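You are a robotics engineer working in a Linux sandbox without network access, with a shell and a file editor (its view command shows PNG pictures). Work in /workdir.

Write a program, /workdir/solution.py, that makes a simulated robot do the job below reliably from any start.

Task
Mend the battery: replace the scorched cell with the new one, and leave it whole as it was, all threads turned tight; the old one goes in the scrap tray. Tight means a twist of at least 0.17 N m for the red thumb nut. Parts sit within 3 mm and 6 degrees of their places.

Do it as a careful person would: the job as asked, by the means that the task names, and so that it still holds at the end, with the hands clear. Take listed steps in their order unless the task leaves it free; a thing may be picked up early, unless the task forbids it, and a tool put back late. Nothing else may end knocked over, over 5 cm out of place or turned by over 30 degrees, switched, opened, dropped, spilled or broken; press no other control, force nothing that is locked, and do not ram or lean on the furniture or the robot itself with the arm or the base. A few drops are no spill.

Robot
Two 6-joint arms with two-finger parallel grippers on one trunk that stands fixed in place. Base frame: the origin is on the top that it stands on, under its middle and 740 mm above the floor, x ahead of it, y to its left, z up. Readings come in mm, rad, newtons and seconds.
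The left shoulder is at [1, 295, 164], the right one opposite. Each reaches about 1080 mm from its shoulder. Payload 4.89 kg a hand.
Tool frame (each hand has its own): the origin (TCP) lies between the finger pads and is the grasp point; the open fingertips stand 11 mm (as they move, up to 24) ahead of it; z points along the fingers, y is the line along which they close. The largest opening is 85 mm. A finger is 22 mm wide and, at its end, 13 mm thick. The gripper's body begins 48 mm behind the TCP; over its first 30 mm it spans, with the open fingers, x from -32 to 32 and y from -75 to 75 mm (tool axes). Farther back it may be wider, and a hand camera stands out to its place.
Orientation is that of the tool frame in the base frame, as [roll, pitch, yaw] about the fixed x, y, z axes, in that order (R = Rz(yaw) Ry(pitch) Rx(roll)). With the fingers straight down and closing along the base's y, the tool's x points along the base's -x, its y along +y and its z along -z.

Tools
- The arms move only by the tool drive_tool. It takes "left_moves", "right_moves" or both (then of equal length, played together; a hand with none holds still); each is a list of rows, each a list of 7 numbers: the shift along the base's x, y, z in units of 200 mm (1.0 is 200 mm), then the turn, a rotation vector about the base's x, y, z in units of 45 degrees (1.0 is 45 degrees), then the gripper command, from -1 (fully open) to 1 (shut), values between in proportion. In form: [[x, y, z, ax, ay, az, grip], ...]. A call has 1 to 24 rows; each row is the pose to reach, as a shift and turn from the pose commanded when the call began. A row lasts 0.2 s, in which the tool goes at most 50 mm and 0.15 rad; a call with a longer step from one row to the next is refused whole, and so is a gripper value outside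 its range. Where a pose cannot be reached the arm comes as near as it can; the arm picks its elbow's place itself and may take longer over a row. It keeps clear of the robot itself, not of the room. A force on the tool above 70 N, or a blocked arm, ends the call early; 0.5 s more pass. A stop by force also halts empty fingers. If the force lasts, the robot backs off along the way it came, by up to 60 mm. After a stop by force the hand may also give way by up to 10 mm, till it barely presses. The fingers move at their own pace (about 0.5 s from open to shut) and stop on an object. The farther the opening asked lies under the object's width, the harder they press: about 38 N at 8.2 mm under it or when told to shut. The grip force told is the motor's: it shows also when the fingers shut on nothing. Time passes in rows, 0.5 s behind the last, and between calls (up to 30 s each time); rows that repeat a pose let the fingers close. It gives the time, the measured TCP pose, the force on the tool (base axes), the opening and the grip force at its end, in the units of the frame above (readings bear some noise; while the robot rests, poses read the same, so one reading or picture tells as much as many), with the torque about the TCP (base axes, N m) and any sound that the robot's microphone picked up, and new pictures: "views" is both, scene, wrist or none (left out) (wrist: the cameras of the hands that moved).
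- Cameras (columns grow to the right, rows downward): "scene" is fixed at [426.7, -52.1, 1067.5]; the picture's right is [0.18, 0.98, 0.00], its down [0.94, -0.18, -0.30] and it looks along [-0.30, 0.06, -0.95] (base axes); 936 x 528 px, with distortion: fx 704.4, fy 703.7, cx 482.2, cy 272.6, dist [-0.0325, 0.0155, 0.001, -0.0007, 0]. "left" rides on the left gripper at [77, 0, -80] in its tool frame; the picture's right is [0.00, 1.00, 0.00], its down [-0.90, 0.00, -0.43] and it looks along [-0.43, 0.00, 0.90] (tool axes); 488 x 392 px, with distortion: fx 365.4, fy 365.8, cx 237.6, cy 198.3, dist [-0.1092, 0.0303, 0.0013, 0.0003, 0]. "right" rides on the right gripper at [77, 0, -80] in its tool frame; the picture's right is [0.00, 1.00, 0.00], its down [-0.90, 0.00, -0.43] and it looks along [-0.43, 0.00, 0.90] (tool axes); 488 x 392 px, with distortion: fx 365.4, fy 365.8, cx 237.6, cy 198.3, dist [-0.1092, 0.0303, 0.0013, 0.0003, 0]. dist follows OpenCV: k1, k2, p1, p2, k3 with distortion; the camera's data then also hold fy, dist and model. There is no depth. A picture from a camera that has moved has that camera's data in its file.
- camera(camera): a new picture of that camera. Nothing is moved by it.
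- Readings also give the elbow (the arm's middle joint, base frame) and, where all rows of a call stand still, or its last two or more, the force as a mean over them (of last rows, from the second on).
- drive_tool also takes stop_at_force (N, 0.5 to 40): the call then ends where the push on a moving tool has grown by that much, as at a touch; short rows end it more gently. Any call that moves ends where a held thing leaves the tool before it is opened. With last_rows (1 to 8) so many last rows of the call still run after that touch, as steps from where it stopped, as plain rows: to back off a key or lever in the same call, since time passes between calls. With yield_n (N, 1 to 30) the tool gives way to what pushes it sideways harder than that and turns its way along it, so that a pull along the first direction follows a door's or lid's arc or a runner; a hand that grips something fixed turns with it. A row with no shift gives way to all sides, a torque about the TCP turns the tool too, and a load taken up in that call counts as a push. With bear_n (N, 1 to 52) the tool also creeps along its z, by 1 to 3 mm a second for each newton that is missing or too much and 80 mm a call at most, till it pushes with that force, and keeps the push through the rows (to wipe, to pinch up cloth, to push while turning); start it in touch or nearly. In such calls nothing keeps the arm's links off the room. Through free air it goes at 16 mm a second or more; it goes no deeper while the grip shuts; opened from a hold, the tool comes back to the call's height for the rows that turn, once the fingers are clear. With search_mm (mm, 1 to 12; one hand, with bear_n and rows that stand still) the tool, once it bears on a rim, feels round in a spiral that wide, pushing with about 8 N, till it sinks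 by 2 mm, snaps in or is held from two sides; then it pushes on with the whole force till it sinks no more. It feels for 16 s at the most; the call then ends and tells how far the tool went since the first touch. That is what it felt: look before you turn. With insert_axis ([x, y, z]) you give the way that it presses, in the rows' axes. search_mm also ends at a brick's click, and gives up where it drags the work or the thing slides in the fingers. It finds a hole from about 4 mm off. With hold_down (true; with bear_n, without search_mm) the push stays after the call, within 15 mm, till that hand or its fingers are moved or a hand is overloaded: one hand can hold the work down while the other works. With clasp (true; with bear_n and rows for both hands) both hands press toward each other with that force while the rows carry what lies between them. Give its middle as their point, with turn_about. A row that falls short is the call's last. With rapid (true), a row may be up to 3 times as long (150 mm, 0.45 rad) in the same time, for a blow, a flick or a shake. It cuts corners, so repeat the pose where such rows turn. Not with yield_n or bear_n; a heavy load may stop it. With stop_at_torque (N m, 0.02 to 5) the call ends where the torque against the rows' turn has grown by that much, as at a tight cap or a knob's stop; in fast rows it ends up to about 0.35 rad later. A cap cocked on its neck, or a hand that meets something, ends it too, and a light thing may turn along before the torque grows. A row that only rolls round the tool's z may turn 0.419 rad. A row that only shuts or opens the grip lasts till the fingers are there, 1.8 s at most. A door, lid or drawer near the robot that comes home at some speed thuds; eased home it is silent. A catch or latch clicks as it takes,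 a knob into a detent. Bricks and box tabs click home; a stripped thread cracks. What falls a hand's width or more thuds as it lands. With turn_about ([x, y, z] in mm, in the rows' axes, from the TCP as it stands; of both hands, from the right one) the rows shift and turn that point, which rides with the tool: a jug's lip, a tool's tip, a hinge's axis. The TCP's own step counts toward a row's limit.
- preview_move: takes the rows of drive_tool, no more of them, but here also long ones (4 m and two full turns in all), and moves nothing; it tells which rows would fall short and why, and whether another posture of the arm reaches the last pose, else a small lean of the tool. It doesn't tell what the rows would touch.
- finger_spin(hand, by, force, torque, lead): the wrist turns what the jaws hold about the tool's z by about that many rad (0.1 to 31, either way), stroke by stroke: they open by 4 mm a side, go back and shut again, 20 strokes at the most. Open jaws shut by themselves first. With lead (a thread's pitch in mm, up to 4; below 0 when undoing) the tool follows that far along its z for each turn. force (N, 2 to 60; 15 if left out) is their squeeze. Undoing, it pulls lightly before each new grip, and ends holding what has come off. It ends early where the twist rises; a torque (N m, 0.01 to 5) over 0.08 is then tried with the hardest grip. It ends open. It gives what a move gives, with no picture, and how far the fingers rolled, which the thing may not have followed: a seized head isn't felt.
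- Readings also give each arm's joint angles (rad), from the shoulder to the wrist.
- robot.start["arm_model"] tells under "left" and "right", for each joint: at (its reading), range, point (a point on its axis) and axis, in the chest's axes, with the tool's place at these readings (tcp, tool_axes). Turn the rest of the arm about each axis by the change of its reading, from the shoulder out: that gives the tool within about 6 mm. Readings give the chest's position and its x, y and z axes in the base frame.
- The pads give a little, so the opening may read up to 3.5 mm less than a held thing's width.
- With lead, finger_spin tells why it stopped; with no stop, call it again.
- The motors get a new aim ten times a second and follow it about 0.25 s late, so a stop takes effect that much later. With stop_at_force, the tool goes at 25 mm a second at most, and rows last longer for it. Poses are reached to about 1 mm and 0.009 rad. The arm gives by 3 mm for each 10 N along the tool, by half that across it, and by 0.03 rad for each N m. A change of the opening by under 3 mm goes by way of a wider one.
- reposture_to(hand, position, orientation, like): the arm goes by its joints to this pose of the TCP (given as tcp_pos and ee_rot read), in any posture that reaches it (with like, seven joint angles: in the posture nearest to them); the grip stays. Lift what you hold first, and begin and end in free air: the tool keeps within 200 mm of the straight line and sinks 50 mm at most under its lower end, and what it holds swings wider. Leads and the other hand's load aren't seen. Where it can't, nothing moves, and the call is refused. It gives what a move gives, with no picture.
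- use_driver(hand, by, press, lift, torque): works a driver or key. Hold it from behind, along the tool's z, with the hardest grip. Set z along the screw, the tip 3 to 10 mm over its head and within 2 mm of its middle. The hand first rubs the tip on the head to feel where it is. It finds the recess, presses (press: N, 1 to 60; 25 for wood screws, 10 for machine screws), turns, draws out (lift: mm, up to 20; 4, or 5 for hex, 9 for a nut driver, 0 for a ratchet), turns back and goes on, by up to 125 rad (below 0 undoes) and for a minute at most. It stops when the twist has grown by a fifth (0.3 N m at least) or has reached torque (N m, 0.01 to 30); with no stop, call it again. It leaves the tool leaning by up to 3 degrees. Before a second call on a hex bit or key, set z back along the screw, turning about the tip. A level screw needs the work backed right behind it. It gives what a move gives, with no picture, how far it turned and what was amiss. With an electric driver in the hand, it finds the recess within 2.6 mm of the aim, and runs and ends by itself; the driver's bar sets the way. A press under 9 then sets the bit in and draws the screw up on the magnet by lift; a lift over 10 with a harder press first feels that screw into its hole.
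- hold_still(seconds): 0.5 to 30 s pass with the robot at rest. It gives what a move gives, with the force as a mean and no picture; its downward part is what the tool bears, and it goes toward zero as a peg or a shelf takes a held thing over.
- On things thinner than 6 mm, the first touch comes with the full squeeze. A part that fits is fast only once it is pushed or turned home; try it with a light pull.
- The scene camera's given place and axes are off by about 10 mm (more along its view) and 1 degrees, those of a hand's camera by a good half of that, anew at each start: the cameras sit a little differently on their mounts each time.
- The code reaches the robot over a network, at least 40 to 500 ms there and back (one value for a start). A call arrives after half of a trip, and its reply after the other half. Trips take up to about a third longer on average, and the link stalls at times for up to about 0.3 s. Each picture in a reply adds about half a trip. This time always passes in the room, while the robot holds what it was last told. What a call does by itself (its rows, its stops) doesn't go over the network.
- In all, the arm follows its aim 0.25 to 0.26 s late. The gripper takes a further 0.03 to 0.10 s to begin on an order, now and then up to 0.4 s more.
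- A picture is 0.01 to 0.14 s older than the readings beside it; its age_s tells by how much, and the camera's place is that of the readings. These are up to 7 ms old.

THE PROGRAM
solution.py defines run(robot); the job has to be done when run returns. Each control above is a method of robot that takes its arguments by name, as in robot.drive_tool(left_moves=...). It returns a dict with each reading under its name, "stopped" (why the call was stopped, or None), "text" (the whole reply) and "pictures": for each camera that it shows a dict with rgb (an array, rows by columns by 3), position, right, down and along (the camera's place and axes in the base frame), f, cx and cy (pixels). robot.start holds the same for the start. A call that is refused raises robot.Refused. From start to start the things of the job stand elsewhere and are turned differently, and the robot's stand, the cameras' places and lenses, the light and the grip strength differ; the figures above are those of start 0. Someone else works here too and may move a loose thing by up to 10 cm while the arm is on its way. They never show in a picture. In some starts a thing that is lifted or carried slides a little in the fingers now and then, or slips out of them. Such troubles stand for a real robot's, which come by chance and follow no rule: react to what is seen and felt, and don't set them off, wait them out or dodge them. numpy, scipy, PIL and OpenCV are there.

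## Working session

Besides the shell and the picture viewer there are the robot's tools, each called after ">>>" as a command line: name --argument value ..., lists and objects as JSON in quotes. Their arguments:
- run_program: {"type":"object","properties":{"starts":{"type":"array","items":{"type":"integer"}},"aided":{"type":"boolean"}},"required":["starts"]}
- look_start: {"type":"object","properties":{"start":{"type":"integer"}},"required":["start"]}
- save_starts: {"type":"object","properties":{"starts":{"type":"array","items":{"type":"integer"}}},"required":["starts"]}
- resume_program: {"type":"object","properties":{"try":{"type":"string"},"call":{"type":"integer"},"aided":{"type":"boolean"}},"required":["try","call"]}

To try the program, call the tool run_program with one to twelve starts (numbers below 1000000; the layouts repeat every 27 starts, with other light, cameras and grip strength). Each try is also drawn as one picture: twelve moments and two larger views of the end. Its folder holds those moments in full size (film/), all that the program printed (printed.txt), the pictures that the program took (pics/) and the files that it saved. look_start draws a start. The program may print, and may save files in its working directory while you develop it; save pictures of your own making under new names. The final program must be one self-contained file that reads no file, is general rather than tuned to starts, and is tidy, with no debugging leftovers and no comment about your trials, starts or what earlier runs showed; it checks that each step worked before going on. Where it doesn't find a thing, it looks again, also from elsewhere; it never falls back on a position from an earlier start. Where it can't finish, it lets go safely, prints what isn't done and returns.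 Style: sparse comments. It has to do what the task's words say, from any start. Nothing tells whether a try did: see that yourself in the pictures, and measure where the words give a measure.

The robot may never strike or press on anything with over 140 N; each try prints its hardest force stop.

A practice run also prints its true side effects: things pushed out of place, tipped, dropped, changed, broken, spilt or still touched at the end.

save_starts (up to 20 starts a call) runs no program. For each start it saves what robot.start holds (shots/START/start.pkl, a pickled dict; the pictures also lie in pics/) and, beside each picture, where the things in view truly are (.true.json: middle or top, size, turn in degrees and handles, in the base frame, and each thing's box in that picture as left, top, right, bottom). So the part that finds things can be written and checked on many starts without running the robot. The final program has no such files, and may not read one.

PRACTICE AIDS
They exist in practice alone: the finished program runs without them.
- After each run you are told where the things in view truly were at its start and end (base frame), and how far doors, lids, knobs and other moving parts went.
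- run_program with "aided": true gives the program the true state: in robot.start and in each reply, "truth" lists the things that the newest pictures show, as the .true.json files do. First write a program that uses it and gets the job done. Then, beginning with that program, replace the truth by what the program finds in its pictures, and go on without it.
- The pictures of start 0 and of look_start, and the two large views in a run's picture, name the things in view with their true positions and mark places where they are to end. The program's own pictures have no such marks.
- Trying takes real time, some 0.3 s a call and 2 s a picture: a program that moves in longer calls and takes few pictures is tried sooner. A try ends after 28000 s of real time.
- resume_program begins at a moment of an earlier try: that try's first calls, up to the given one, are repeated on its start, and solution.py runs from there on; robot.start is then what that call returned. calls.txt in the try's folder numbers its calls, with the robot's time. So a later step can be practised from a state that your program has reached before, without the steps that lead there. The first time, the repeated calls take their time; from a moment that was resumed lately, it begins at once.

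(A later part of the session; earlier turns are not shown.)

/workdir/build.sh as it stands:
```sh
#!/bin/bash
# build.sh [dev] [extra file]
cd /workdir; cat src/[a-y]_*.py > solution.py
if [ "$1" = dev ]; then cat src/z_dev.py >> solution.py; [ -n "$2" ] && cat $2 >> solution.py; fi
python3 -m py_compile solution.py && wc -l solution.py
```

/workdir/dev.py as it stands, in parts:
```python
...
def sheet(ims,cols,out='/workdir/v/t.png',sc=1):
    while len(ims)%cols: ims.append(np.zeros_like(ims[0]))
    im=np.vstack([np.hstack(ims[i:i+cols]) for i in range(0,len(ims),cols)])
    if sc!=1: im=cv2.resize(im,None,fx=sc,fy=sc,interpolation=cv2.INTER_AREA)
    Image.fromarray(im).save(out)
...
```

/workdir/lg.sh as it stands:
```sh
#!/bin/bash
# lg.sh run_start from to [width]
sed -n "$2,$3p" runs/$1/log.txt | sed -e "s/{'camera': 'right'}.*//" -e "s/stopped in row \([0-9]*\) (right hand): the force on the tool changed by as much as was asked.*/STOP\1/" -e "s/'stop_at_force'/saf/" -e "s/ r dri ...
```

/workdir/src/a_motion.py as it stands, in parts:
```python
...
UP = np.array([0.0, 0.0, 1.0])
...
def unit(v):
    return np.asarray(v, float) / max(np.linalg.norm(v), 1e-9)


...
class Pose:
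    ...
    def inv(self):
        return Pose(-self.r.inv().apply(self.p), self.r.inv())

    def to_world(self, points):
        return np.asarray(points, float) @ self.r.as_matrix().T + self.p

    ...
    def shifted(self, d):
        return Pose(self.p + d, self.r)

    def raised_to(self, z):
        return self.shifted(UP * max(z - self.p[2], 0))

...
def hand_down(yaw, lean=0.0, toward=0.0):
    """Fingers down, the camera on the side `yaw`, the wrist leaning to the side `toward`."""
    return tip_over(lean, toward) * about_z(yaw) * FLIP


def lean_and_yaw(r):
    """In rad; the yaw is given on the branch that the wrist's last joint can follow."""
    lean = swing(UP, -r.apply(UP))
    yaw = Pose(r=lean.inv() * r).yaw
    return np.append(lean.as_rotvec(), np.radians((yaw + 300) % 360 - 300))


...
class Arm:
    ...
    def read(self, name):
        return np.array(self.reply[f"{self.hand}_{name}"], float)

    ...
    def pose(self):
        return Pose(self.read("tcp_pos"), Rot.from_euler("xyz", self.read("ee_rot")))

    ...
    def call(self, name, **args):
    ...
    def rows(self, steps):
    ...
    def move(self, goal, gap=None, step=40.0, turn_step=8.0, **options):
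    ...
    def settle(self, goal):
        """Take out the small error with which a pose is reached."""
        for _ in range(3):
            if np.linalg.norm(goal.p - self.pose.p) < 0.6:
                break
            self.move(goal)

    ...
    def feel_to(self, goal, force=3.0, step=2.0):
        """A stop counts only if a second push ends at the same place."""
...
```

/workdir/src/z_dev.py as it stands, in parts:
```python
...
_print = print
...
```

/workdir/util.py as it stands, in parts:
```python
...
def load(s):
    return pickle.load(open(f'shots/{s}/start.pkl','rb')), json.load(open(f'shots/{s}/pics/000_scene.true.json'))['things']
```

View /workdir/runs/016_start18/film/05_73s.png

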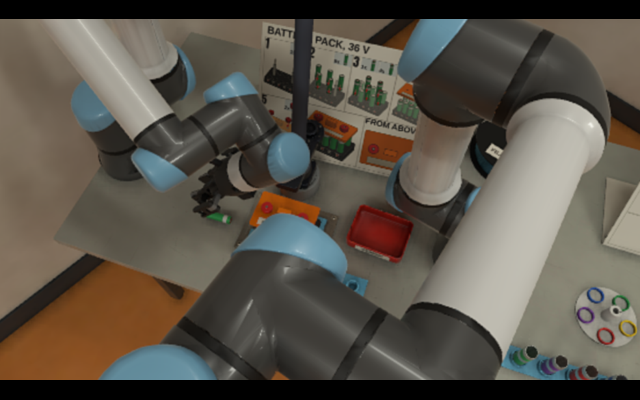

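```bash
cd /workdir; wc -l runs/016_start18/log.txt; ./lg.sh 016_start18 20 140 220; cat runs/016_start18/printed.txt
```

```text
179 runs/016_start18/log.txt
 23.3 > sight (scrap tray, (0.87, [72.4 216.8 15. ]  yaw 177))
 23.3 > sight (stand, None)
 23.3 > sight (stand, (0.96, [210. 200.1 0. ]  yaw 90))
 23.3 > sight (stand, None)
 23.3 > sight (stand, None)
 23.3 > sight (stand, (0.89, [210.7 200.4 0. ]  yaw 89))
 23.3 > sight (new cell, None)
 23.3 > sight (new cell, (0.95, [175.1 153.1 9. ] z[-0.03 1. 0. ] yaw 90))
 23.3 > sight (new cell, (0.78, [175.6 146.9 9. ] z[-0.03 1. 0. ] yaw 135))
 23.3 > sight (new cell, (0.73, [175.3 152.2 9. ] z[-0.03 1. 0. ] yaw 0))
 23.3 > sight (new cell, (0.71, [175.4 165.1 9. ] z[-0.02 1. 0. ] yaw 90))
 23.3 ##### Done: find the pack.
 26.5 19 [174.6 154.5 144.1] yaw -150 lean 0.2 gap 85.0 F [0.4 0.6 -0.1] Tz -0.01 
 26.5 20 r camer 
 26.5 > sight (new cell, (0.93, [175.3 153.1 9. ] z[-0.03 1. 0. ] yaw 135))
 29.4 22 [175.6 152.3 146.1] yaw -90 lean 0.3 gap 85.0 F [-0.1 -0.7 -0.3] Tz 0.04 
 29.4 23 r camer 
 29.4 > sight (new cell, (0.93, [174.8 153.3 9. ] z[-0.03 1. -0. ] yaw 0))
 29.4 > locate (new cell, True, [175. 153.2 9. ] z[-0.03 1. 0. ] yaw 135, TRUE, [([175.0, 153.0, 9.0], 2.0, 90)])
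 29.4 24 preview right hand would fall short: row 6, 7 (row 6: the arm would meet the other arm; short by 1.0 mm and 0.105 rad; no clear posture reaches the last pose from here; it does with the tool turned by [-0.192
 29.4 25 preview right hand would fall short: row 11, 12, 13 (row 11: the arm would meet the other arm; short by 6.0 mm and 0.0 rad; no clear posture reaches the last pose from here; it does with the tool turned by [-
 29.4 26 preview right hand would fall short: row 12, 13 (row 12: the arm would meet the other arm; short by 18.0 mm and 0.0 rad; no clear posture reaches the last pose from here; it does with the tool turned by [-0.1
 29.4 27 preview right hand would fall short: row 5, 6, 7, 8, 9, 10, 11, 12 (row 5: the arm would meet the other arm; short by 1.0 mm and 0.419 rad; another posture of the arm reaches the last pose)
 29.4 28 preview right hand would fall short: row 9, 10, 11, 12, 13, 14, 15, 16, 17, 18 (row 9: the arm would meet the other arm; short by 3.0 mm and 1.1 rad; another posture of the arm reaches the last pose)
 29.4 29 preview right hand would fall short: row 12, 13 (row 12: the arm would meet the other arm; short by 18.0 mm and 0.0 rad; another posture of the arm reaches the last pose)
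 29.4 30 preview right hand would fall short: row 6 (row 6: the arm would meet the other arm; short by 0.0 mm and 0.052 rad; another posture of the arm reaches the last pose)
 29.4 31 preview right hand would fall short: row 12 (row 12: the arm would meet the other arm; short by 7.0 mm and 0.0 rad; another posture of the arm reaches the last pose)
 29.4 32 preview right hand would fall short: row 12 (row 12: the arm would meet the other arm; short by 10.0 mm and 0.0 rad; another posture of the arm reaches the last pose)
 29.4 33 preview right hand would fall short: row 5, 6, 7, 8, 9, 10, 11, 12 (row 5: the arm would meet the other arm; short by 0.0 mm and 0.349 rad; another posture of the arm reaches the last pose)
 29.4 34 preview right hand would fall short: row 12 (row 12: the arm would meet the other arm; short by 6.0 mm and 0.0 rad; another posture of the arm reaches the last pose)
 29.4 35 preview right hand would fall short: row 12 (row 12: the arm would meet the other arm; short by 10.0 mm and 0.0 rad; another posture of the arm reaches the last pose)
 33.4 37 [175.2 159.4 144.5] yaw -88 lean 35.2 gap 34.6 F [0.2 0.7 0. ] Tz 0.00 
 35.0 38 [173.1 161.5 51.2] yaw -88 lean 34.9 gap 34.6 F [-0.3 -0.3 -0.5] Tz 0.00 
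 35.7 39 [175.3 159.7 51.3] yaw -88 lean 34.8 gap 34.6 F [0.1 0.1 0. ] Tz 0.04 
 36.5 40 [175. 159.6 51.3] yaw -88 lean 35.1 gap 34.6 F [-0.8 -0.6 -0.3] Tz -0.03 
 36.5 41 r camer 
 36.5 > refit (new cell, [175.5 153.1 9. ] z[-0.03 1. 0. ] yaw 135, was, [175. 153.2 9. ] z[-0.03 1. 0. ] yaw 135, tool-d, [0.1 -0.5 0. ], TRUE, [([175.0, 153.0, 9.0], 2.0, 90)])
 38.8 42 {saf: 4.5} [176. 158.7 27.7] yaw -88 lean 35.1 gap 34.6 F [0.4 -0.3 -0.1] Tz 0.02 
 39.6 43 [174.2 160.2 27.9] yaw -88 lean 35.1 gap 34.6 F [0.4 0.6 0.4] Tz 0.01 
 40.3 44 [175.2 160.6 29.1] yaw -88 lean 34.7 gap 34.6 F [-0.6 -0.1 0. ] Tz -0.01 
 41.1 45 [174.6 159.3 27.8] yaw -89 lean 35.1 gap 34.6 F [-0.5 -0.6 0.1] Tz -0.02 
 42.1 46 [174.6 159.3 27.9] yaw -89 lean 35.1 gap 17.9 F [0. -0.3 -0.1] Tz 0.04 
 43.7 47 {saf: 8.0} [174.3 159.2 29.5] yaw -89 lean 35.1 gap 17.9 F [-0.5 0.3 -0.3] Tz 0.00 
 45.2 48 r hold_ {seconds: 1.0} [174.3 159.2 29.4] yaw -89 lean 35.1 gap 17.9 F [-0.6 -0.5 1. ] Tz 0.01 
 46.7 49 {saf: 4.5} [174.7 159.8 35.5] yaw -89 lean 35.1 gap 17.9 F [-0.9 -0.7 -0.4] Tz 0.02 
 46.7 ##### Trouble: no way to put the new cell down.
 48.6 50 [174.6 159.7 35.3] yaw -89 lean 35.1 gap 17.9 F [-0.6 0.2 -0.6] Tz 0.03 
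 51.2 51 {saf: 5.0} [174. 159.9 63.4] yaw -89 lean 35.1 gap 17.9 F [-0.7 -0.1 -1.3] Tz -0.01 
 53.1 53 [174.7 160.2 147.8] yaw -89 lean 35.1 gap 17.9 F [0.2 -0.9 0.2] Tz 0.01 
 55.7 54 [150. -138.3 143.4] yaw -89 lean 35.1 gap 17.9 F [0. 1.2 -0.5] Tz 0.01 
 55.7 55 r camer 
 55.7 > carry_over (new cell, SLIDE, [-0.2 0.2 0.6], (2.0, 90))
 57.4 56 [149.6 -138.3 52.6] yaw -89 lean 34.9 gap 17.9 F [0. 0.3 -0.1] Tz 0.05 
 59.1 57 {saf: 3.0} [149.7 -138.2 45.1] yaw -89 lean 34.9 gap 17.9 F [0.7 0. 0.4] Tz 0.00 STOP6
 60.1 58 {saf: 3.0} [149.7 -138.1 44.7] yaw -89 lean 34.7 gap 17.9 F [0.2 -0.5 -0.3] Tz 0.01 STOP2
 61.0 59 [149.7 -138.1 44.6] yaw -89 lean 34.7 gap 32.3 F [0.3 -0.8 -0.2] Tz -0.02 
 62.9 61 [149.4 -138.5 145.6] yaw -89 lean 34.5 gap 32.3 F [0.1 1. 0.8] Tz -0.03 
 64.8 62 [149.7 -144.5 144.1] yaw -90 lean 0.3 gap 85.2 F [-0.1 -0.6 0.3] Tz -0.03 
 64.8 63 r camer 
 64.8 > sight (new cell, (0.96, [150.1 -142.7 9. ] z[-0.02 1. 0. ] yaw 108))
 67.8 65 [150.3 -143.1 145.1] yaw -30 lean 0.4 gap 85.2 F [-0.6 0.8 0.1] Tz 0.00 
 67.8 66 r camer 
 67.8 > sight (new cell, (0.95, [149.9 -144.5 9. ] z[-0.03 1. 0. ] yaw 108))
 67.8 > locate (new cell, True, [150. -144. 9.] z[-0.03 1. 0. ] yaw 108, TRUE, [([150.0, -144.0, 9.0], 2.0, 90)])
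 69.0 68 [150. -143.3 148. ] yaw -30 lean 0.4 gap 85.2 F [-1.1 -0.4 -0.7] Tz 0.00 
 72.6 69 [150.6 -145.4 147.7] yaw -88 lean 45.0 gap 34.4 F [-0.2 0.8 -0.8] Tz -0.01 
 74.2 70 [149.3 -144.2 54.8] yaw -89 lean 42.0 gap 34.4 F [-0.3 -3.8 15.1] Tz 0.06 
 74.9 71 [150.7 -143.8 53.7] yaw -88 lean 41.9 gap 34.4 F [-1.6 -8.9 29.2] Tz 0.09 
 75.8 72 [150.3 -144.8 53. ] yaw -88 lean 42.1 gap 34.4 F [0.8 -12. 44.9] Tz -0.07 
 76.6 73 [150.5 -145.1 52.5] yaw -88 lean 42.2 gap 34.4 F [-0.1 -15. 55. ] Tz 0.03 
 76.6 74 r camer 
 76.6 > refit (new cell, [150. -144.3 9. ] z[-0.03 1. 0. ] yaw 108, was, [150. -144. 9.] z[-0.03 1. 0. ] yaw 108, tool-d, [0.2 0. 0.2], TRUE, [([150.0, -144.0, 9.0], 2.0, 90)])
 77.7 75 {saf: 4.5} [149. -148.2 47.8] yaw -89 lean 41.1 gap 34.4 F [0.4 3.3 -3.6] Tz -0.02 stopped in row 2 (right hand): the force on the tool passed its limit at 76 N (the readings are from after the stop); the comman
 78.6 76 {saf: 4.5} [149.6 -147.6 47.7] yaw -89 lean 41.3 gap 34.4 F [-0.9 -1.3 1.8] Tz -0.01 STOP2
 78.6 ##### Trouble: the fingers met something at the new cell.
 81.2 77 {saf: 5.0} [149.1 -147.4 74.7] yaw -89 lean 42.0 gap 34.4 F [-0.6 0.6 -0.4] Tz 0.03 stops so far: 1, the hardest at 76 N
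 82.8 79 [148.2 -147.5 146. ] yaw -89 lean 41.9 gap 34.4 F [-0.8 0.4 0.4] Tz 0.03 stops so far: 1, the hardest at 76 N
 85.0 80 [151.1 -144.4 144.5] yaw -90 lean 0.2 gap 85.2 F [0.2 0.1 0.4] Tz -0.03 stops so far: 1, the hardest at 76 N
 85.0 81 r camer 
 85.0 > sight (new cell, (0.96, [150.2 -143.5 9. ] z[-0.02 1. 0. ] yaw 0))
 87.8 83 [150.8 -143.9 145.2] yaw -150 lean 0.3 gap 85.2 F [-0.3 -0.1 0. ] Tz -0.04 stops so far: 1, the hardest at 76 N
 87.8 84 r camer 
 87.8 > sight (new cell, (0.96, [150.2 -144.4 9. ] z[-0.02 1. 0. ] yaw 0))
 87.8 > locate (new cell, True, [150.2 -144.1 9. ] z[-0.02 1. 0. ] yaw 0, TRUE, [([150.0, -144.0, 9.0], 2.0, 90)])
 89.0 86 [150.9 -143.9 147.4] yaw -150 lean 0.3 gap 85.2 F [0.4 -0.8 0.5] Tz -0.02 stops so far: 1, the hardest at 76 N
 92.8 87 [149.1 -145.3 146.3] yaw -89 lean 44.8 gap 33.9 F [0. 0. 0.2] Tz 0.00 stops so far: 1, the hardest at 76 N
 94.3 88 [150.8 -145.9 53.7] yaw -89 lean 42.8 gap 33.9 F [1.6 -2.2 9. ] Tz -0.11 stops so far: 1, the hardest at 76 N
 95.1 89 [151.2 -145.7 52.8] yaw -89 lean 42.5 gap 33.9 F [-0.9 -7.7 22.7] Tz -0.16 stops so far: 1, the hardest at 76 N
 95.9 90 [151.1 -145.5 52.3] yaw -89 lean 42.3 gap 33.9 F [2.9 -16.5 38.1] Tz -0.47 stops so far: 1, the hardest at 76 N
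 96.6 91 [151.1 -145.7 52.8] yaw -89 lean 42.6 gap 33.9 F [2.7 -20.8 46. ] Tz -0.33 stops so far: 1, the hardest at 76 N
 96.6 92 r camer 
 96.6 > refit (new cell, [150.1 -144.3 9. ] z[-0.03 1. -0. ] yaw 0, was, [150.2 -144.1 9. ] z[-0.02 1. 0. ] yaw 0, tool-d, [0.2 0.1 0.1], TRUE, [([150.0, -144.0, 9.0], 2.0, 90)])
 97.8 93 {saf: 4.5} [150.8 -145.4 52.7] yaw -89 lean 41.2 gap 33.9 F [-1.4 0.7 -0.5] Tz 0.05 STOP2
 98.8 94 {saf: 4.5} [151.4 -145.8 52.7] yaw -89 lean 42.4 gap 33.9 F [0.7 -0.6 1.7] Tz -0.03 STOP2
 98.8 ##### Trouble: the fingers met something at the new cell.
 101.3 95 {saf: 5.0} [152.1 -145.2 81.2] yaw -89 lean 42.6 gap 33.9 F [0.2 0.3 0.1] Tz 0.00 stops so far: 1, the hardest at 76 N
 102.9 97 [151.1 -145.6 143.7] yaw -89 lean 42.6 gap 33.9 F [0.7 -0.6 0. ] Tz -0.01 stops so far: 1, the hardest at 76 N
 105.1 98 [150.2 -143.7 145.4] yaw -90 lean 0.1 gap 85.1 F [0.1 -0.7 -0.7] Tz 0.00 stops so far: 1, the hardest at 76 N
 105.1 99 r camer 
 105.1 > sight (new cell, (0.94, [150.2 -143.8 9. ] z[-0.03 1. 0. ] yaw 45))
 108.0 101 [150.6 -144. 144.8] yaw -30 lean 0.5 gap 85.1 F [0.7 0. -0.3] Tz 0.03 stops so far: 1, the hardest at 76 N
 108.0 102 r camer 
 108.0 > sight (new cell, (0.95, [150. -144.3 9. ] z[-0.03 1. -0. ] yaw 0))
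 108.0 > locate (new cell, True, [150.1 -144.2 9. ] z[-0.03 1. 0. ] yaw 0, TRUE, [([150.0, -144.0, 9.0], 2.0, 90)])
 109.3 104 [150.7 -144.3 147.8] yaw -30 lean 0.5 gap 85.1 F [-0.1 0.1 0.4] Tz 0.01 stops so far: 1, the hardest at 76 N
 112.9 105 [149.1 -144.8 147.5] yaw -88 lean 45.0 gap 33.6 F [-0.8 0. -0.6] Tz 0.01 stops so far: 1, the hardest at 76 N
 114.5 106 [151.8 -147.1 52.3] yaw -89 lean 42.9 gap 33.6 F [0.6 -2.1 10.2] Tz -0.02 stops so far: 1, the hardest at 76 N
 115.3 107 [151.3 -147. 51.6] yaw -89 lean 42.7 gap 33.6 F [5.7 -11.7 18.4] Tz -0.57 stops so far: 1, the hardest at 76 N
 116.0 108 [151.2 -147. 51.5] yaw -89 lean 42.7 gap 33.6 F [9.6 -21.4 29. ] Tz -1.02 stops so far: 1, the hardest at 76 N
 116.8 109 [151.1 -147. 51.7] yaw -89 lean 42.8 gap 33.6 F [13.8 -31.1 37.4] Tz -1.36 stops so far: 1, the hardest at 76 N
 116.8 110 r camer 
 116.8 > refit (new cell, [149.9 -144.3 9. ] z[-0.03 1. -0. ] yaw 0, was, [150.1 -144.2 9. ] z[-0.03 1. 0. ] yaw 0, tool-d, [0.1 0.2 0.1], TRUE, [([150.0, -144.0, 9.0], 2.0, 90)])
 118.0 111 {saf: 4.5} [150.7 -147. 51.3] yaw -89 lean 41.8 gap 33.6 F [-0.1 -0.6 0.7] Tz 0.02 STOP2
 119.0 112 {saf: 4.5} [151. -146.8 51.8] yaw -89 lean 42.5 gap 33.6 F [0. -0.7 1.3] Tz 0.03 STOP2
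 119.0 ##### Trouble: the fingers met something at the new cell.
 121.5 113 {saf: 5.0} [151.3 -146.9 80.2] yaw -89 lean 42.8 gap 33.6 F [0.2 -0.1 -0.2] Tz -0.01 stops so far: 1, the hardest at 76 N
 123.1 115 [152. -146.9 143. ] yaw -89 lean 42.7 gap 33.6 F [-0.5 1. 0.3] Tz 0.01 stops so far: 1, the hardest at 76 N
 125.3 116 [149.4 -143.8 146.1] yaw -90 lean 0.1 gap 85.1 F [-0.1 0.1 0.3] Tz -0.03 stops so far: 1, the hardest at 76 N
 125.3 117 r camer 
 125.3 > sight (new cell, (0.94, [150.1 -143.4 9. ] z[-0.03 1. 0. ] yaw 135))
 128.2 119 [149.4 -143.7 144.5] yaw -150 lean 0.2 gap 85.1 F [-0.6 0.3 -0.5] Tz 0.00 stops so far: 1, the hardest at 76 N
Done: find the pack.
Trouble: no way to put the new cell down.
Trouble: the fingers met something at the new cell.
Trouble: the fingers met something at the new cell.
Trouble: the fingers met something at the new cell.
Trouble: the fingers met something at the new cell.
Trouble: the fingers met something at the new cell.
Stopped, as the step failed again and again. Not done: get the new cell ready; take the first nut off; take the second nut off; take the lid off; find the scorched cell; put the scorched cell in the scrap tray; put the new cell in; put the lid on; screw the first nut tight; screw the second nut tight; check the first nut again; withdraw the hand.
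```

```bash
cd /workdir; sed -n '66,72p' runs/016_start18/calls.txt | cut -c1-150; cat > v/exp1.py <<'EOF'

def run(robot):
    a = Arm(robot, 'right'); a.gap_aim = 34.0
    def line(tag):
        a.call('hold_still', seconds=1.5)
        F = a.read('contact_force'); T = a.read('wrist_torque') * 1000; p = a.pose
        Fl, Tl = p.r.inv().apply(F), p.r.inv().apply(T)
        r0 = np.cross(Fl, Tl) / (Fl @ Fl)
        _print(tag, 'tcp', p.p, 'lean %.1f' % np.degrees(np.linalg.norm(lean_and_yaw(p.r)[:3])), 'F', F, 'T', T, 'tool-frame line: point', r0, 'dir', unit(Fl) * 100)
    for x, y, lean, yaw in ((150, -145, 45, -90), (130, -145, 45, -90), (165, -145, 45, -90), (130, -120, 45, -90), (130, -100, 45, -90), (130, -170, 45, -90), (130,-190,45,-90)):
        top = Pose([x, y, 150], hand_down(yaw, lean, 90))
        a.move(a.pose.raised_to(150)); a.move(top); a.settle(top)
        hit = a.feel_to(Pose([x, y, 32], top.r), 5.0, 4.0)
        if hit:
            _print('touch at', a.pose.p)
            a.move(a.pose.shifted(-2.5 * UP)); line((x, y))
        else: _print('free', x, y)
    a.move(a.pose.raised_to(200))
    for yaw in (-90, 0):
        a.move(Pose([300, -100, 350], hand_down(yaw, 80, -90)))
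        a.call('drive_tool', **a.rows([(a.pose, 34.0)]), views='scene')
        _print(a.pose.p, a.read('ee_rot') * 1000)
EOF
./build.sh dev v/exp1.py
```

```text
66 67.9 s camera
67 68.2 s preview_move
68 69.0 s drive_tool
69 72.6 s drive_tool
70 74.2 s drive_tool
71 74.9 s drive_tool
72 75.8 s drive_tool
1429 solution.py
```

>>> resume_program --try "016_start18" --call 69

```text
start 18: the program ran to its end; ended at 177 s after 63 calls; force stops 0; side effects: none; picture: runs/017_start18/film.png
truly, at the start (base frame, mm): green cell middle [154.0, -28.0, 45.0], turned 90.0 degrees; green cell middle [154.0, -4.0, 45.0], turned 90.0 degrees; green cell middle [154.0, 20.0, 45.0], turned 90.0 degrees; green cell middle [154.0, 44.0, 45.0], turned 90.0 degrees; new cell middle [175.0, 153.0, 9.0], turned 2.0 degrees; orange pack lid middle [130.0, 20.0, 91.0], turned 90.0 degrees; red thumb nut middle [130.0, -20.0, 92.0], turned 90.0 degrees; red thumb nut middle [130.0, 60.0, 92.0], turned 90.0 degrees; scorched cell middle [154.0, 68.0, 45.0], turned 90.0 degrees; scrap tray top [73.0, 221.0, 4.0], turned 87.0 degrees; green sample tube middle [245.0, 563.0, 42.0], turned 90.0 degrees; purple sample tube middle [245.0, 619.0, 42.0], turned 90.0 degrees; red sample tube middle [245.0, 675.0, 42.0], turned 90.0 degrees; cell holder middle [130.0, 20.0, 54.0], turned 90.0 degrees
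truly, at the end (base frame, mm): new cell middle [151.0, -143.0, 9.0], turned 2.0 degrees; orange pack lid middle [130.0, 20.0, 91.0], turned 90.0 degrees; red thumb nut middle [130.0, -20.0, 92.0], turned 90.0 degrees; red thumb nut middle [130.0, 60.0, 92.0], turned 90.0 degrees; scrap tray top [73.0, 221.0, 4.0], turned 87.0 degrees; cell holder middle [130.0, 20.0, 54.0], turned 90.0 degrees
touch at [ 149.8 -144.7   61.1]
(150, -145) tcp [ 150.3 -144.9   59.2] lean 44.3 F [ 0.9 -0.6  3.1] T [410.  20. -20.] tool-frame line: point [ -68.5    4.6 -101. ] dir [ 79.1 -26.9 -54.9]
touch at [ 129.8 -145.1   62.7]
(130, -145) tcp [ 130.2 -145.5   61.1] lean 44.7 F [-0.2 -0.1  2.3] T [120.  10. -10.] tool-frame line: point [-35.2   3.8 -37.4] dir [ 73.    8.6 -67.8]
touch at [ 164.9 -146.4   57.3]
(165, -145) tcp [ 164.4 -147.6   55.3] lean 44.2 F [-0.2 -1.5  1.9] T [330.  10. -50.] tool-frame line: point [ -16.8   -9.7 -132.8] dir [ 98.8   8.4 -13.1]
touch at [ 131.  -120.    78.9]
(130, -120) tcp [ 131.4 -120.3   78. ] lean 44.6 F [-1.2  1.7  3.9] T [380. -60.  60.] tool-frame line: point [-77.2 -17.3 -34.9] dir [ 34.5  27.2 -89.8]
touch at [130.1 -99.8  74.4]
(130, -100) tcp [130.3 -98.9  73.1] lean 44.3 F [0.5 0.4 3.9] T [390. -30.  80.] tool-frame line: point [-75.5  -9.4 -58.4] dir [ 61.6 -12.9 -77.7]
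touch at [ 128.7 -170.5   38.2]
(130, -170) tcp [ 128.9 -170.8   37.1] lean 45.1 F [ 0.1 -1.9  8. ] T [ -70. -160.  -60.] tool-frame line: point [  4.1 -20.6   7.4] dir [ 85.2  -1.7 -52.3]
free 130 -190
[299.8 -99.2 349.4] [-3115.  1395. -1547.]
[300.4 -98.6 350.3] [-1887.   958.  -263.]
```

```bash
cd /workdir; ls runs/017_start18/pics; python3 mont.py v/t.png 1 1 runs/017_start18/pics/*_scene.png 2>&1 | tail -1; cat mont.py | head -20
```

```text
155_scene.json
155_scene.png
157_scene.json
157_scene.png
import sys,glob
from PIL import Image, ImageDraw
# usage: mont.py out cols scale files...
out,cols,sc=sys.argv[1],int(sys.argv[2]),float(sys.argv[3]); fs=sys.argv[4:]
ims=[Image.open(f).convert('RGB') for f in fs]
w=int(max(i.width for i in ims)*sc);h=int(max(i.height for i in ims)*sc)
W=Image.new('RGB',(w*cols,h*((len(ims)+cols-1)//cols)))
for k,(i,f) in enumerate(zip(ims,fs)):
    i=i.resize((int(i.width*sc),int(i.height*sc)),Image.LANCZOS)
    ImageDraw.Draw(i).text((3,3),f.split('/')[-1][:-4],fill='yellow',font_size=14)
    W.paste(i,((k%cols)*w,(k//cols)*h))
W.save(out)
```

View /workdir/v/t.png

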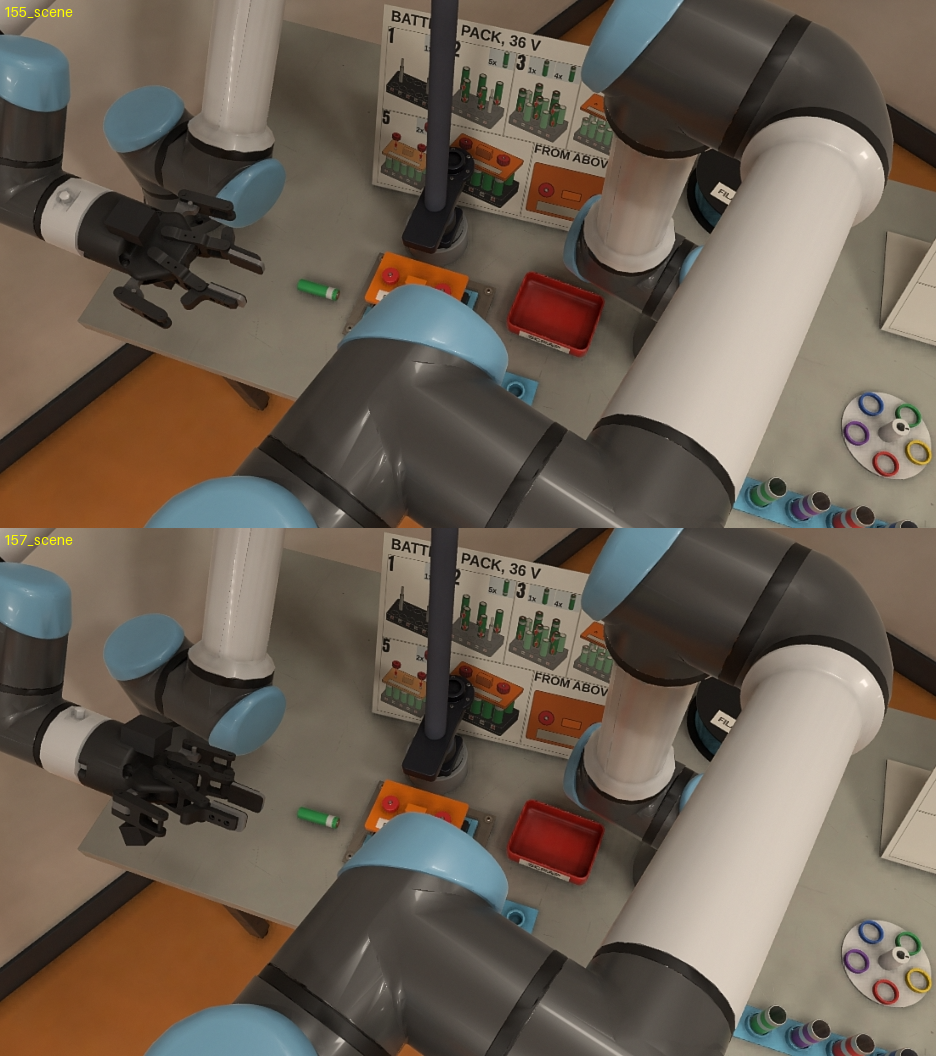

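```bash
cd /workdir; cat > v/ov.py <<'EOF'
from dev import *
import json
ims=[]
for n,p,r in ((155,[299.8,-99.2,349.4],[-3.115,1.395,-1.547]),(157,[300.4,-98.6,350.3],[-1.887,.958,-.263])):
    j=json.load(open(f'runs/017_start18/pics/{n}_scene.json')); im=np.array(Image.open(f'runs/017_start18/pics/{n}_scene.png').convert('RGB'))
    tool=Pose(p,Rot.from_euler('xyz',r)); R=np.array([j['right'],j['down'],j['along']])
    def pr(P):
        l=(tool.to_world(P)-j['position'])@R.T
        return cv2.projectPoints(l,np.zeros(3),np.zeros(3),np.array([[j['f'],0,j['cx']],[0,j['fy'],j['cy']],[0,0,1]]),np.array(j['dist']))[0][:,0]
    k=4; x0,y0=30,150
    c=cv2.resize(im[y0:y0+210,x0:x0+260],None,fx=k,fy=k,interpolation=cv2.INTER_CUBIC); c=(255*(c/255.)**0.55).astype(np.uint8)
    for z in range(-180,30,20):
        for a in range(-100,101,20):
            P=[0,a,z] if n==155 else [a,0,z]
            u=(pr([P])[0]-[x0,y0]+.5)*k; cv2.circle(c,tuple(int(v) for v in u),2,(255,255,0) if a and z else (255,0,0),-1)
    ims.append(c)
sheet(ims,1,sc=0.8)
EOF
PYTHONPATH=. python3 v/ov.py
```

```text
Traceback (most recent call last):
  File "/workdir/v/ov.py", line 1, in <module>
    from dev import *
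  File "/workdir/dev.py", line 1, in <module>
    import pickle, numpy as np, cv2, time, glob
ModuleNotFoundError: No module named 'cv2'
```

```bash
cd /workdir; echo $PYTHONPATH; PYTHONPATH=.:$PYTHONPATH python3 v/ov.py && echo ok
```

```text
ok
```

View /workdir/v/t.png

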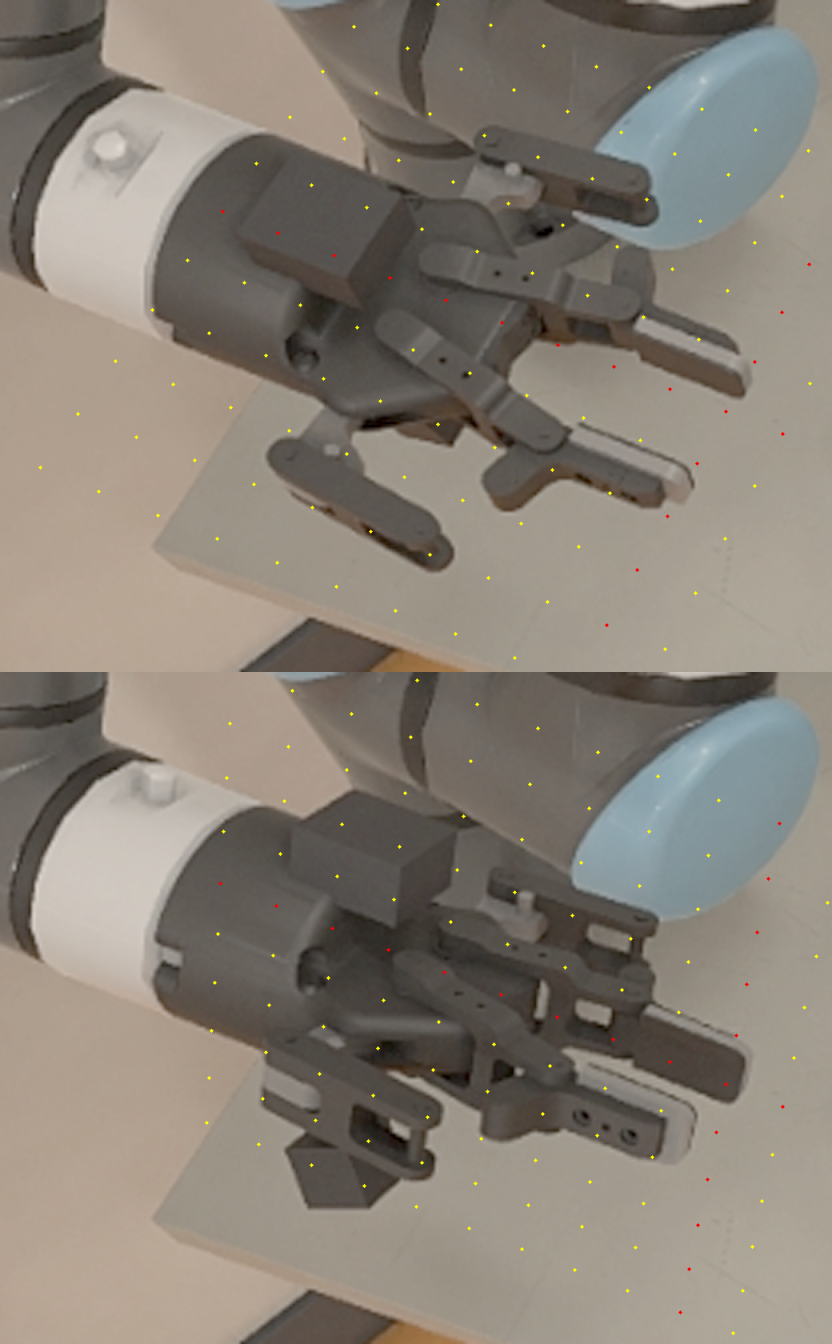

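```bash
cd /workdir; grep -n "Trouble\|locate\|Done" runs/016_start11/log.txt | cut -c1-210 | tail -32
```

```text
31:  25.8 ##### Done: find the pack.
38:  33.5    > locate ('new cell', True, '[276.5 198.7  32.5] z[0. 0. 1.] yaw 35', 'TRUE', [([276.0, 199.0, 33.0], 13.0, 0)])
66:  67.4    > locate ('new cell', True, '[244.6 125.   32.5] z[0. 0. 1.] yaw 81', 'TRUE', [([245.0, 125.0, 33.0], 12.0, 0)])
67:  67.4 ##### Done: get the new cell ready.
103: 204.1 ##### Done: take the first nut off.
139: 340.6 ##### Done: take the second nut off.
159: 367.2 ##### Done: take the lid off.
166: 375.2 ##### Done: find the scorched cell.
175: 394.3    > locate ('scrap tray', True, '[ 26.5 234.2  15. ] z[0. 0. 1.] yaw 179', 'TRUE', [([26.0, 235.0, 4.0], 89.0, None), ([26.0, 235.0, 15.0], 89.0, 0)])
284: 428.2 ##### Done: put the scorched cell in the scrap tray.
291: 455.2    > locate ('new cell', True, '[244.6 124.9  32.5] z[0. 0. 1.] yaw 81', 'TRUE', [([245.0, 125.0, 33.0], 12.0, 0)])
320: 511.8 ##### Done: put the new cell in.
327: 517.8    > locate ('lid', True, '[260.1  20.    3.5] z[-0.  0.  1.] yaw 0', 'TRUE', [([260.0, 20.0, 14.0], 90.0, 0)])
358: 561.6    > locate ('lid', True, '[131.6  20.3  80.5] z[0. 0. 1.] yaw -0', 'TRUE', [([132.0, 20.0, 91.0], 90.0, 0)])
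359: 561.6 ##### Done: put the lid on.
366: 568.3    > locate ('nut', True, '[ 129.7 -119.5   12.2] z[-0.62  0.4   0.68] yaw 147', 'TRUE', [([130.0, -119.0, 8.0], 7.0, 0), ([179.0, -120.0, 8.0], 12.0, 0)])
379: 586.7 ##### Trouble: no way to put the nut down.
382: 591.6 ##### Trouble: no way to put the nut down.
385: 596.7 ##### Trouble: no way to put the nut down.
388: 601.8 ##### Trouble: no way to put the nut down.
391: 606.5 ##### Trouble: no way to put the nut down.
394: 611.6 ##### Trouble: no way to put the nut down.
396: 614.0 ##### Trouble: no way to put the nut down.
```

```bash
cd /workdir; grep -n "Trouble\|locate\|Done" runs/016_start2/log.txt | cut -c1-200 | head -20; grep -n "Trouble\|locate (scor\|sight (scor" runs/016_start13/log.txt | cut -c1-200 | head -20
```

```text
31:  24.4 ##### Done: find the pack.
38:  30.9    > locate ('new cell', True, '[154.3  53.    9. ] z[-0.02  1.    0.  ] yaw 108', 'TRUE', [([154.0, 53.0, 9.0], 1.0, 90)])
70:  49.7 ##### Trouble: no way to put the new cell down.
88:  73.5    > locate ('new cell', True, '[259.9  39.2   9. ] z[ 0.69  0.73 -0.  ] yaw -49', 'TRUE', [([259.0, 39.0, 9.0], -43.0, 90)])
119: 113.2    > locate ('new cell', True, '[245.2  25.4  32.5] z[0. 0. 1.] yaw 90', 'TRUE', [([245.0, 25.0, 33.0], 13.0, 0)])
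120: 113.2 ##### Done: get the new cell ready.
156: 244.3 ##### Done: take the first nut off.
193: 377.7 ##### Done: take the second nut off.
213: 402.4 ##### Done: take the lid off.
219: 409.8 ##### Trouble: no scorched cell stands out.
225: 418.6 ##### Trouble: no scorched cell stands out.
231: 428.9 ##### Trouble: no scorched cell stands out.
237: 439.2 ##### Trouble: no scorched cell stands out.
243: 449.6 ##### Trouble: no scorched cell stands out.
249: 459.9 ##### Trouble: no scorched cell stands out.
214: 463.5 ##### Trouble: the scorched cell is not in the tray.
```

```bash
cd /workdir; ./lg.sh 016_start11 258 284 170; echo; ./lg.sh 016_start11 360 380 200; echo; ./lg.sh 016_start13 196 240 200
```

```text
 428.2 239 preview right hand would fall short: row 5, 6, 7, 8, 9, 10, 11, 12, 13, 14, 15, 16, 17, 18 (row 5: the arm would meet the other arm; short by 43.0 mm and 0.0 r
 428.2 240 preview right hand would fall short: row 12, 13, 14, 15, 16, 17, 18 (row 12: the arm would meet the other arm; short by 105.0 mm and 0.0 rad; no clear posture 
 428.2 241 preview right hand would fall short: row 6, 7, 8, 9, 10, 11, 12 (row 6: the arm would meet the other arm; short by 35.0 mm and 0.175 rad; no clear posture reac
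 428.2 242 preview right hand would fall short: row 5, 6, 7, 8, 9, 10, 11, 12, 13, 14, 15, 16, 17, 18 (row 5: the arm would meet the other arm; short by 43.0 mm and 0.0 r
 428.2 243 preview right hand would fall short: row 12, 13, 14, 15, 16, 17, 18 (row 12: the arm would meet the other arm; short by 22.0 mm and 0.0 rad; no clear posture r
 428.2 244 preview right hand would fall short: row 5, 6, 7, 8, 9, 10, 11, 12 (row 5: the arm would meet the other arm; short by 22.0 mm and 0.401 rad; no clear posture r
 428.2 245 preview right hand would fall short: row 5, 6, 7, 8, 9, 10, 11, 12, 13, 14, 15, 16, 17, 18 (row 5: the arm would meet the other arm; short by 43.0 mm and 0.0 r
 428.2 246 preview right hand would fall short: row 11, 12, 13, 14, 15, 16, 17, 18 (row 11: the arm would meet the other arm; short by 35.0 mm and 0.0 rad; no clear postu
 428.2 247 preview right hand would fall short: row 5, 6, 7, 8, 9, 10, 11, 12 (row 5: the arm would meet the other arm; short by 27.0 mm and 0.628 rad; no clear posture r
 428.2 248 preview right hand would fall short: row 5, 6, 7, 8, 9, 10, 11, 12, 13, 14, 15, 16, 17, 18 (row 5: the arm would meet the other arm; short by 43.0 mm and 0.0 r
 428.2 249 preview right hand would fall short: row 11, 12, 13, 14, 15, 16, 17, 18 (row 11: the arm would meet the other arm; short by 7.0 mm and 0.0 rad; no clear postur
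 428.2 250 preview right hand would fall short: row 4, 5, 6, 7, 8, 9, 10, 11, 12 (row 4: the arm would meet the other arm; short by 11.0 mm and 0.157 rad; no clear postur
 428.2 251 preview right hand would fall short: row 5, 6, 7, 8, 9, 10, 11, 12, 13, 14, 15, 16, 17, 18 (row 5: the arm would meet the other arm; short by 43.0 mm and 0.0 r
 428.2 252 preview right hand would fall short: row 12, 13, 14, 15, 16, 17, 18 (row 12: the arm would meet the other arm; short by 100.0 mm and 0.0 rad; no clear posture 
 428.2 253 preview right hand would fall short: row 6, 7, 8, 9, 10, 11, 12 (row 6: the arm would meet the other arm; short by 18.0 mm and 0.192 rad; no clear posture reac
 428.2 254 preview right hand would fall short: row 5, 6, 7, 8, 9, 10, 11, 12, 13, 14, 15, 16, 17, 18 (row 5: the arm would meet the other arm; short by 43.0 mm and 0.0 r
 428.2 255 preview right hand would fall short: row 12, 13, 14, 15, 16, 17, 18 (row 12: the arm would meet the other arm; short by 17.0 mm and 0.0 rad; no clear posture r
 428.2 256 preview right hand would fall short: row 6, 7, 8, 9, 10, 11, 12 (row 6: the arm would meet the other arm; short by 31.0 mm and 0.489 rad; no clear posture reac
 428.2 257 preview right hand would fall short: row 5, 6, 7, 8, 9, 10, 11, 12, 13, 14, 15, 16, 17, 18 (row 5: the arm would meet the other arm; short by 43.0 mm and 0.0 r
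 428.2 258 preview right hand would fall short: row 12, 13, 14, 15, 16, 17, 18 (row 12: the arm would meet the other arm; short by 100.0 mm and 0.0 rad; no clear posture 
 428.2 259 preview right hand would fall short: row 5, 6, 7, 8, 9, 10, 11, 12 (row 5: the arm would meet the other arm; short by 8.0 mm and 0.157 rad; no clear posture re
 428.2 260 preview right hand would fall short: row 5, 6, 7, 8, 9, 10, 11, 12, 13, 14, 15, 16, 17, 18 (row 5: the arm would meet the other arm; short by 43.0 mm and 0.0 r
 428.2 261 preview right hand would fall short: row 12, 13, 14, 15, 16, 17, 18 (row 12: the arm would meet the other arm; short by 106.0 mm and 0.0 rad; no clear posture 
 428.2 262 preview right hand would fall short: row 5, 6, 7, 8, 9, 10, 11, 12 (row 5: the arm would meet the other arm; short by 16.0 mm and 0.419 rad; no clear posture r
 428.2 263 preview right hand would fall short: row 5, 6, 7, 8, 9, 10, 11, 12, 13, 14, 15, 16, 17, 18 (row 5: the arm would meet the other arm; short by 43.0 mm and 0.0 r
 428.2 264 preview right hand would fall short: row 12, 13, 14, 15, 16, 17, 18 (row 12: the arm would meet the other arm; short by 83.0 mm and 0.0 rad; no clear posture r
 428.2 ##### Done: put the scorched cell in the scrap tray.

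 564.6 337 [131.2 -119.5 145.2] yaw -150 lean 0.3 gap 85.2 F [-0.9 0.9 0. ] Tz -0.02 
 564.6 338 r camer 
 564.6 > sight (nut, (0.95, [130.1 -119.5 12.2] z[-0.57 0.47 0.68] yaw 140))
 568.3 340 [129.8 -119.2 145.1] yaw -90 lean 0.2 gap 85.2 F [0.1 -0.3 -0.4] Tz 0.01 
 568.3 341 r camer 
 568.3 > sight (nut, (0.94, [130.1 -119.9 12.2] z[0.72 -0.18 0.68] yaw -14))
 568.3 > locate (nut, True, [129.7 -119.5 12.2] z[-0.62 0.4 0.68] yaw 147, TRUE, [([130.0, -119.0, 8.0], 7.0, 0), ([179.0, -120.0, 8.0], 12.0, 0)])
 572.5 343 [130.2 -121. 142.6] yaw -33 lean 0.1 gap 41.1 F [-0.4 -0.5 -0.6] Tz 0.01 
 574.5 344 [130.1 -120.8 55.9] yaw -34 lean 0.1 gap 41.1 F [0.4 0.7 0.1] Tz -0.06 
 575.4 345 [131.6 -120.1 54.1] yaw -33 lean 0.1 gap 41.1 F [-0.1 0. -1.1] Tz 0.00 
 576.3 346 [131.6 -120.1 54.2] yaw -33 lean 0.1 gap 41.1 F [0.6 0.5 -0.1] Tz 0.01 
 577.3 347 [130.4 -119.5 54.1] yaw -33 lean 0.1 gap 41.1 F [-0.9 -0.4 -1.3] Tz 0.01 
 577.3 348 r camer 
 577.3 > refit (nut, [130.6 -120.3 12.2] z[-0.07 -0.73 0.68] yaw -95, was, [129.7 -119.5 12.2] z[-0.62 0.4 0.68] yaw 147, tool-d, [1.1 0.2 0. ], TRUE, [([130.0, -119.0, 8.0], 7.0, 0), ([179.0, -120.0,
 580.4 349 {saf: 4.5} [130.7 -119.9 25.9] yaw -33 lean 0.4 gap 41.1 F [-0.2 -0.4 -0.4] Tz 0.03 
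 581.7 350 [130.8 -119.9 25.9] yaw -33 lean 0.4 gap 24.7 F [-0.1 -0.3 0.5] Tz 0.00 
 583.5 351 {saf: 8.0} [131.5 -120.5 29. ] yaw -33 lean 0.4 gap 24.7 F [0.3 0.1 -0.8] Tz -0.01 
 585.2 352 r hold_ {seconds: 1.0} [131.5 -120.5 29. ] yaw -33 lean 0.4 gap 24.7 F [0.1 0.1 0.5] Tz -0.02 
 586.7 353 {saf: 4.5} [131.3 -120.7 32.9] yaw -33 lean 0.4 gap 24.7 F [0.1 0. 0. ] Tz 0.00 
 586.7 ##### Trouble: no way to put the nut down.
 588.9 354 [131.3 -120.7 32.9] yaw -33 lean 0.4 gap 24.7 F [-0.1 0.3 -0.1] Tz -0.01 

 444.0 179 [157.2 70.6 188.4] yaw -130 lean 0.2 gap 18.7 F [0.6 -0.1 -0.5] Tz -0.03 
 446.5 180 [70.6 226.7 187.9] yaw -90 lean 0.3 gap 18.7 F [-0.2 0.3 -0.7] Tz 0.02 
 446.5 181 r camer 
 446.5 > carry_over (scorched cell, SLIDE, [-0.5 -0.6 -0.4], (130.0, 0))
 446.5 182 r camer 
 446.5 > refit (scrap tray, [70.6 222.4 15. ]  yaw 165, was, [70.5 222.8 15. ]  yaw 164, tool-d, [0.4 -0.1 0. ], TRUE, [([71.0, 223.0, 4.0], 75.0, None), ([71.0, 223.0, 15.0], 75.0, 0)])
 449.5 183 [70.5 227.2 97.6] yaw -90 lean 0.3 gap 18.7 F [-0.5 -0.4 -1.3] Tz -0.01 
 452.7 184 {saf: 3.0} [70.5 226.6 74. ] yaw -90 lean 0.5 gap 18.7 F [0.7 -0.1 0.4] Tz 0.00 STOP11
 454.1 185 {saf: 3.0} [70.5 226.6 74. ] yaw -90 lean 0.5 gap 18.7 F [-0.4 0.1 0.5] Tz -0.02 STOP3
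 455.4 186 [70.5 226.6 73.9] yaw -90 lean 0.5 gap 30.2 F [-0.4 0.1 0.1] Tz 0.02 
 457.7 188 [70.7 227. 142.8] yaw -90 lean 0.5 gap 30.2 F [-0.4 -0.7 -0.8] Tz -0.01 
 459.4 189 [70.5 223.3 145.1] yaw -90 lean 0.2 gap 85.0 F [-0.2 -0.3 -0.6] Tz 0.02 
 459.4 190 r camer 
 459.4 > sight (scorched cell, (0.80, [70.1 227.3 32.5]  yaw 84))
 463.5 192 [68.9 227.1 144.3] yaw -150 lean 0.2 gap 85.0 F [0. 0.4 -0.2] Tz 0.01 
 463.5 193 r camer 
 463.5 > sight (scorched cell, (0.83, [74.4 225.1 32.5]  yaw 30))
 463.5 > locate (scorched cell, True, [70.3 223. 46.7]  yaw 84, TRUE, [([70.0, 223.0, 37.0], 130.0, 0)])
 463.5 ##### Trouble: the scorched cell is not in the tray.
 467.2 194 {saf: 5.0} [69.9 226.8 172.5] yaw -150 lean 0.2 gap 85.0 F [-0.4 0.9 0.3] Tz 0.00 
 471.8 196 [229.4 -20.5 199.6] yaw -45 lean 0.2 gap 85.0 F [0. 0.4 0.2] Tz 0.03 
 475.5 198 [70.6 223.5 199.9] yaw -60 lean 0.2 gap 85.0 F [-0.3 0.1 0.6] Tz -0.02 
 475.5 199 r camer 
 475.5 > sight (scrap tray, (0.99, [71. 222.3 15. ]  yaw 164))
 475.5 200 preview right hand would fall short: row 4, 5, 6, 7, 8, 9, 10, 11, 12 (row 4: the arm would meet the other arm; short by 0.0 mm and 0.332 rad; another posture of the arm reaches the last po
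 475.5 201 preview right hand would fall short: row 4, 5, 6, 7, 8, 9, 10, 11, 12, 13, 14, 15, 16, 17, 18 (row 4: the arm would meet the other arm; short by 40.0 mm and 0.0 rad; another posture of the 
 480.4 203 [230.1 -19.5 241. ] yaw -60 lean 0.2 gap 85.0 F [0.4 -0.3 0.9] Tz -0.03 
 483.3 204 [229.8 -20.4 239.1] yaw -0 lean 0.5 gap 85.0 F [0.6 0.2 -0.3] Tz -0.04 
 486.2 205 [70.3 222.2 200.3] yaw 0 lean 0.2 gap 85.0 F [-0.3 -0.1 0.2] Tz -0.01 
 486.2 206 r camer 
 486.2 > sight (scrap tray, (0.99, [71.7 222.8 15. ]  yaw 164))
 486.2 > locate (scrap tray, True, [71.2 222.6 14.5]  yaw 164, TRUE, [([71.0, 223.0, 4.0], 75.0, None), ([71.0, 223.0, 15.0], 75.0, 0)])
 489.0 208 [71.7 222.8 144.3] yaw 0 lean 0.3 gap 85.0 F [-0.5 -1. -0.3] Tz -0.01 
 489.0 209 r camer 
 489.0 > sight (scorched cell, (0.92, [68.1 222.5 32.5]  yaw 180))
 489.0 210 preview right hand would fall short: row 5, 6, 7, 8, 9, 10, 11, 12 (row 5: the arm would meet the other arm; short by 1.0 mm and 0.349 rad; another posture of the arm reaches the last pose)
 489.0 211 preview right hand would fall short: row 4, 5, 6, 7, 8, 9, 10, 11, 12, 13, 14, 15, 16, 17, 18 (row 4: the arm would meet the other arm; short by 18.0 mm and 0.0 rad; another posture of the 
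 489.0 212 preview right hand would fall short: row 12, 13, 14, 15, 16, 17 (row 12: the arm would meet the other arm; short by 5.0 mm and 0.0 rad; another posture of the arm reaches the last pose)
 489.0 213 preview right hand would fall short: row 4, 5, 6, 7, 8, 9, 10, 11, 12 (row 4: the arm would meet the other arm; short by 0.0 mm and 0.209 rad; another posture of the arm reaches the last po
 489.0 214 preview right hand would fall short: row 4, 5, 6, 7, 8, 9, 10, 11, 12, 13, 14, 15, 16, 17, 18 (row 4: the arm would meet the other arm; short by 18.0 mm and 0.0 rad; another posture of the 
 495.1 216 [229.2 -20. 184.9] yaw 0 lean 0.5 gap 85.0 F [0.1 0.4 0.3] Tz -0.02 
 498.8 217 [230.6 -19.8 185.2] yaw -90 lean 0.4 gap 85.0 F [0.2 -0.6 -0.4] Tz -0.02 
 501.6 218 [67.9 222.6 145.3] yaw -90 lean 0.3 gap 85.0 F [-0.3 0.5 -0.4] Tz 0.02 
 501.6 219 r camer 
 501.6 > sight (scorched cell, (0.84, [70. 226.1 32.5]  yaw 180))
```

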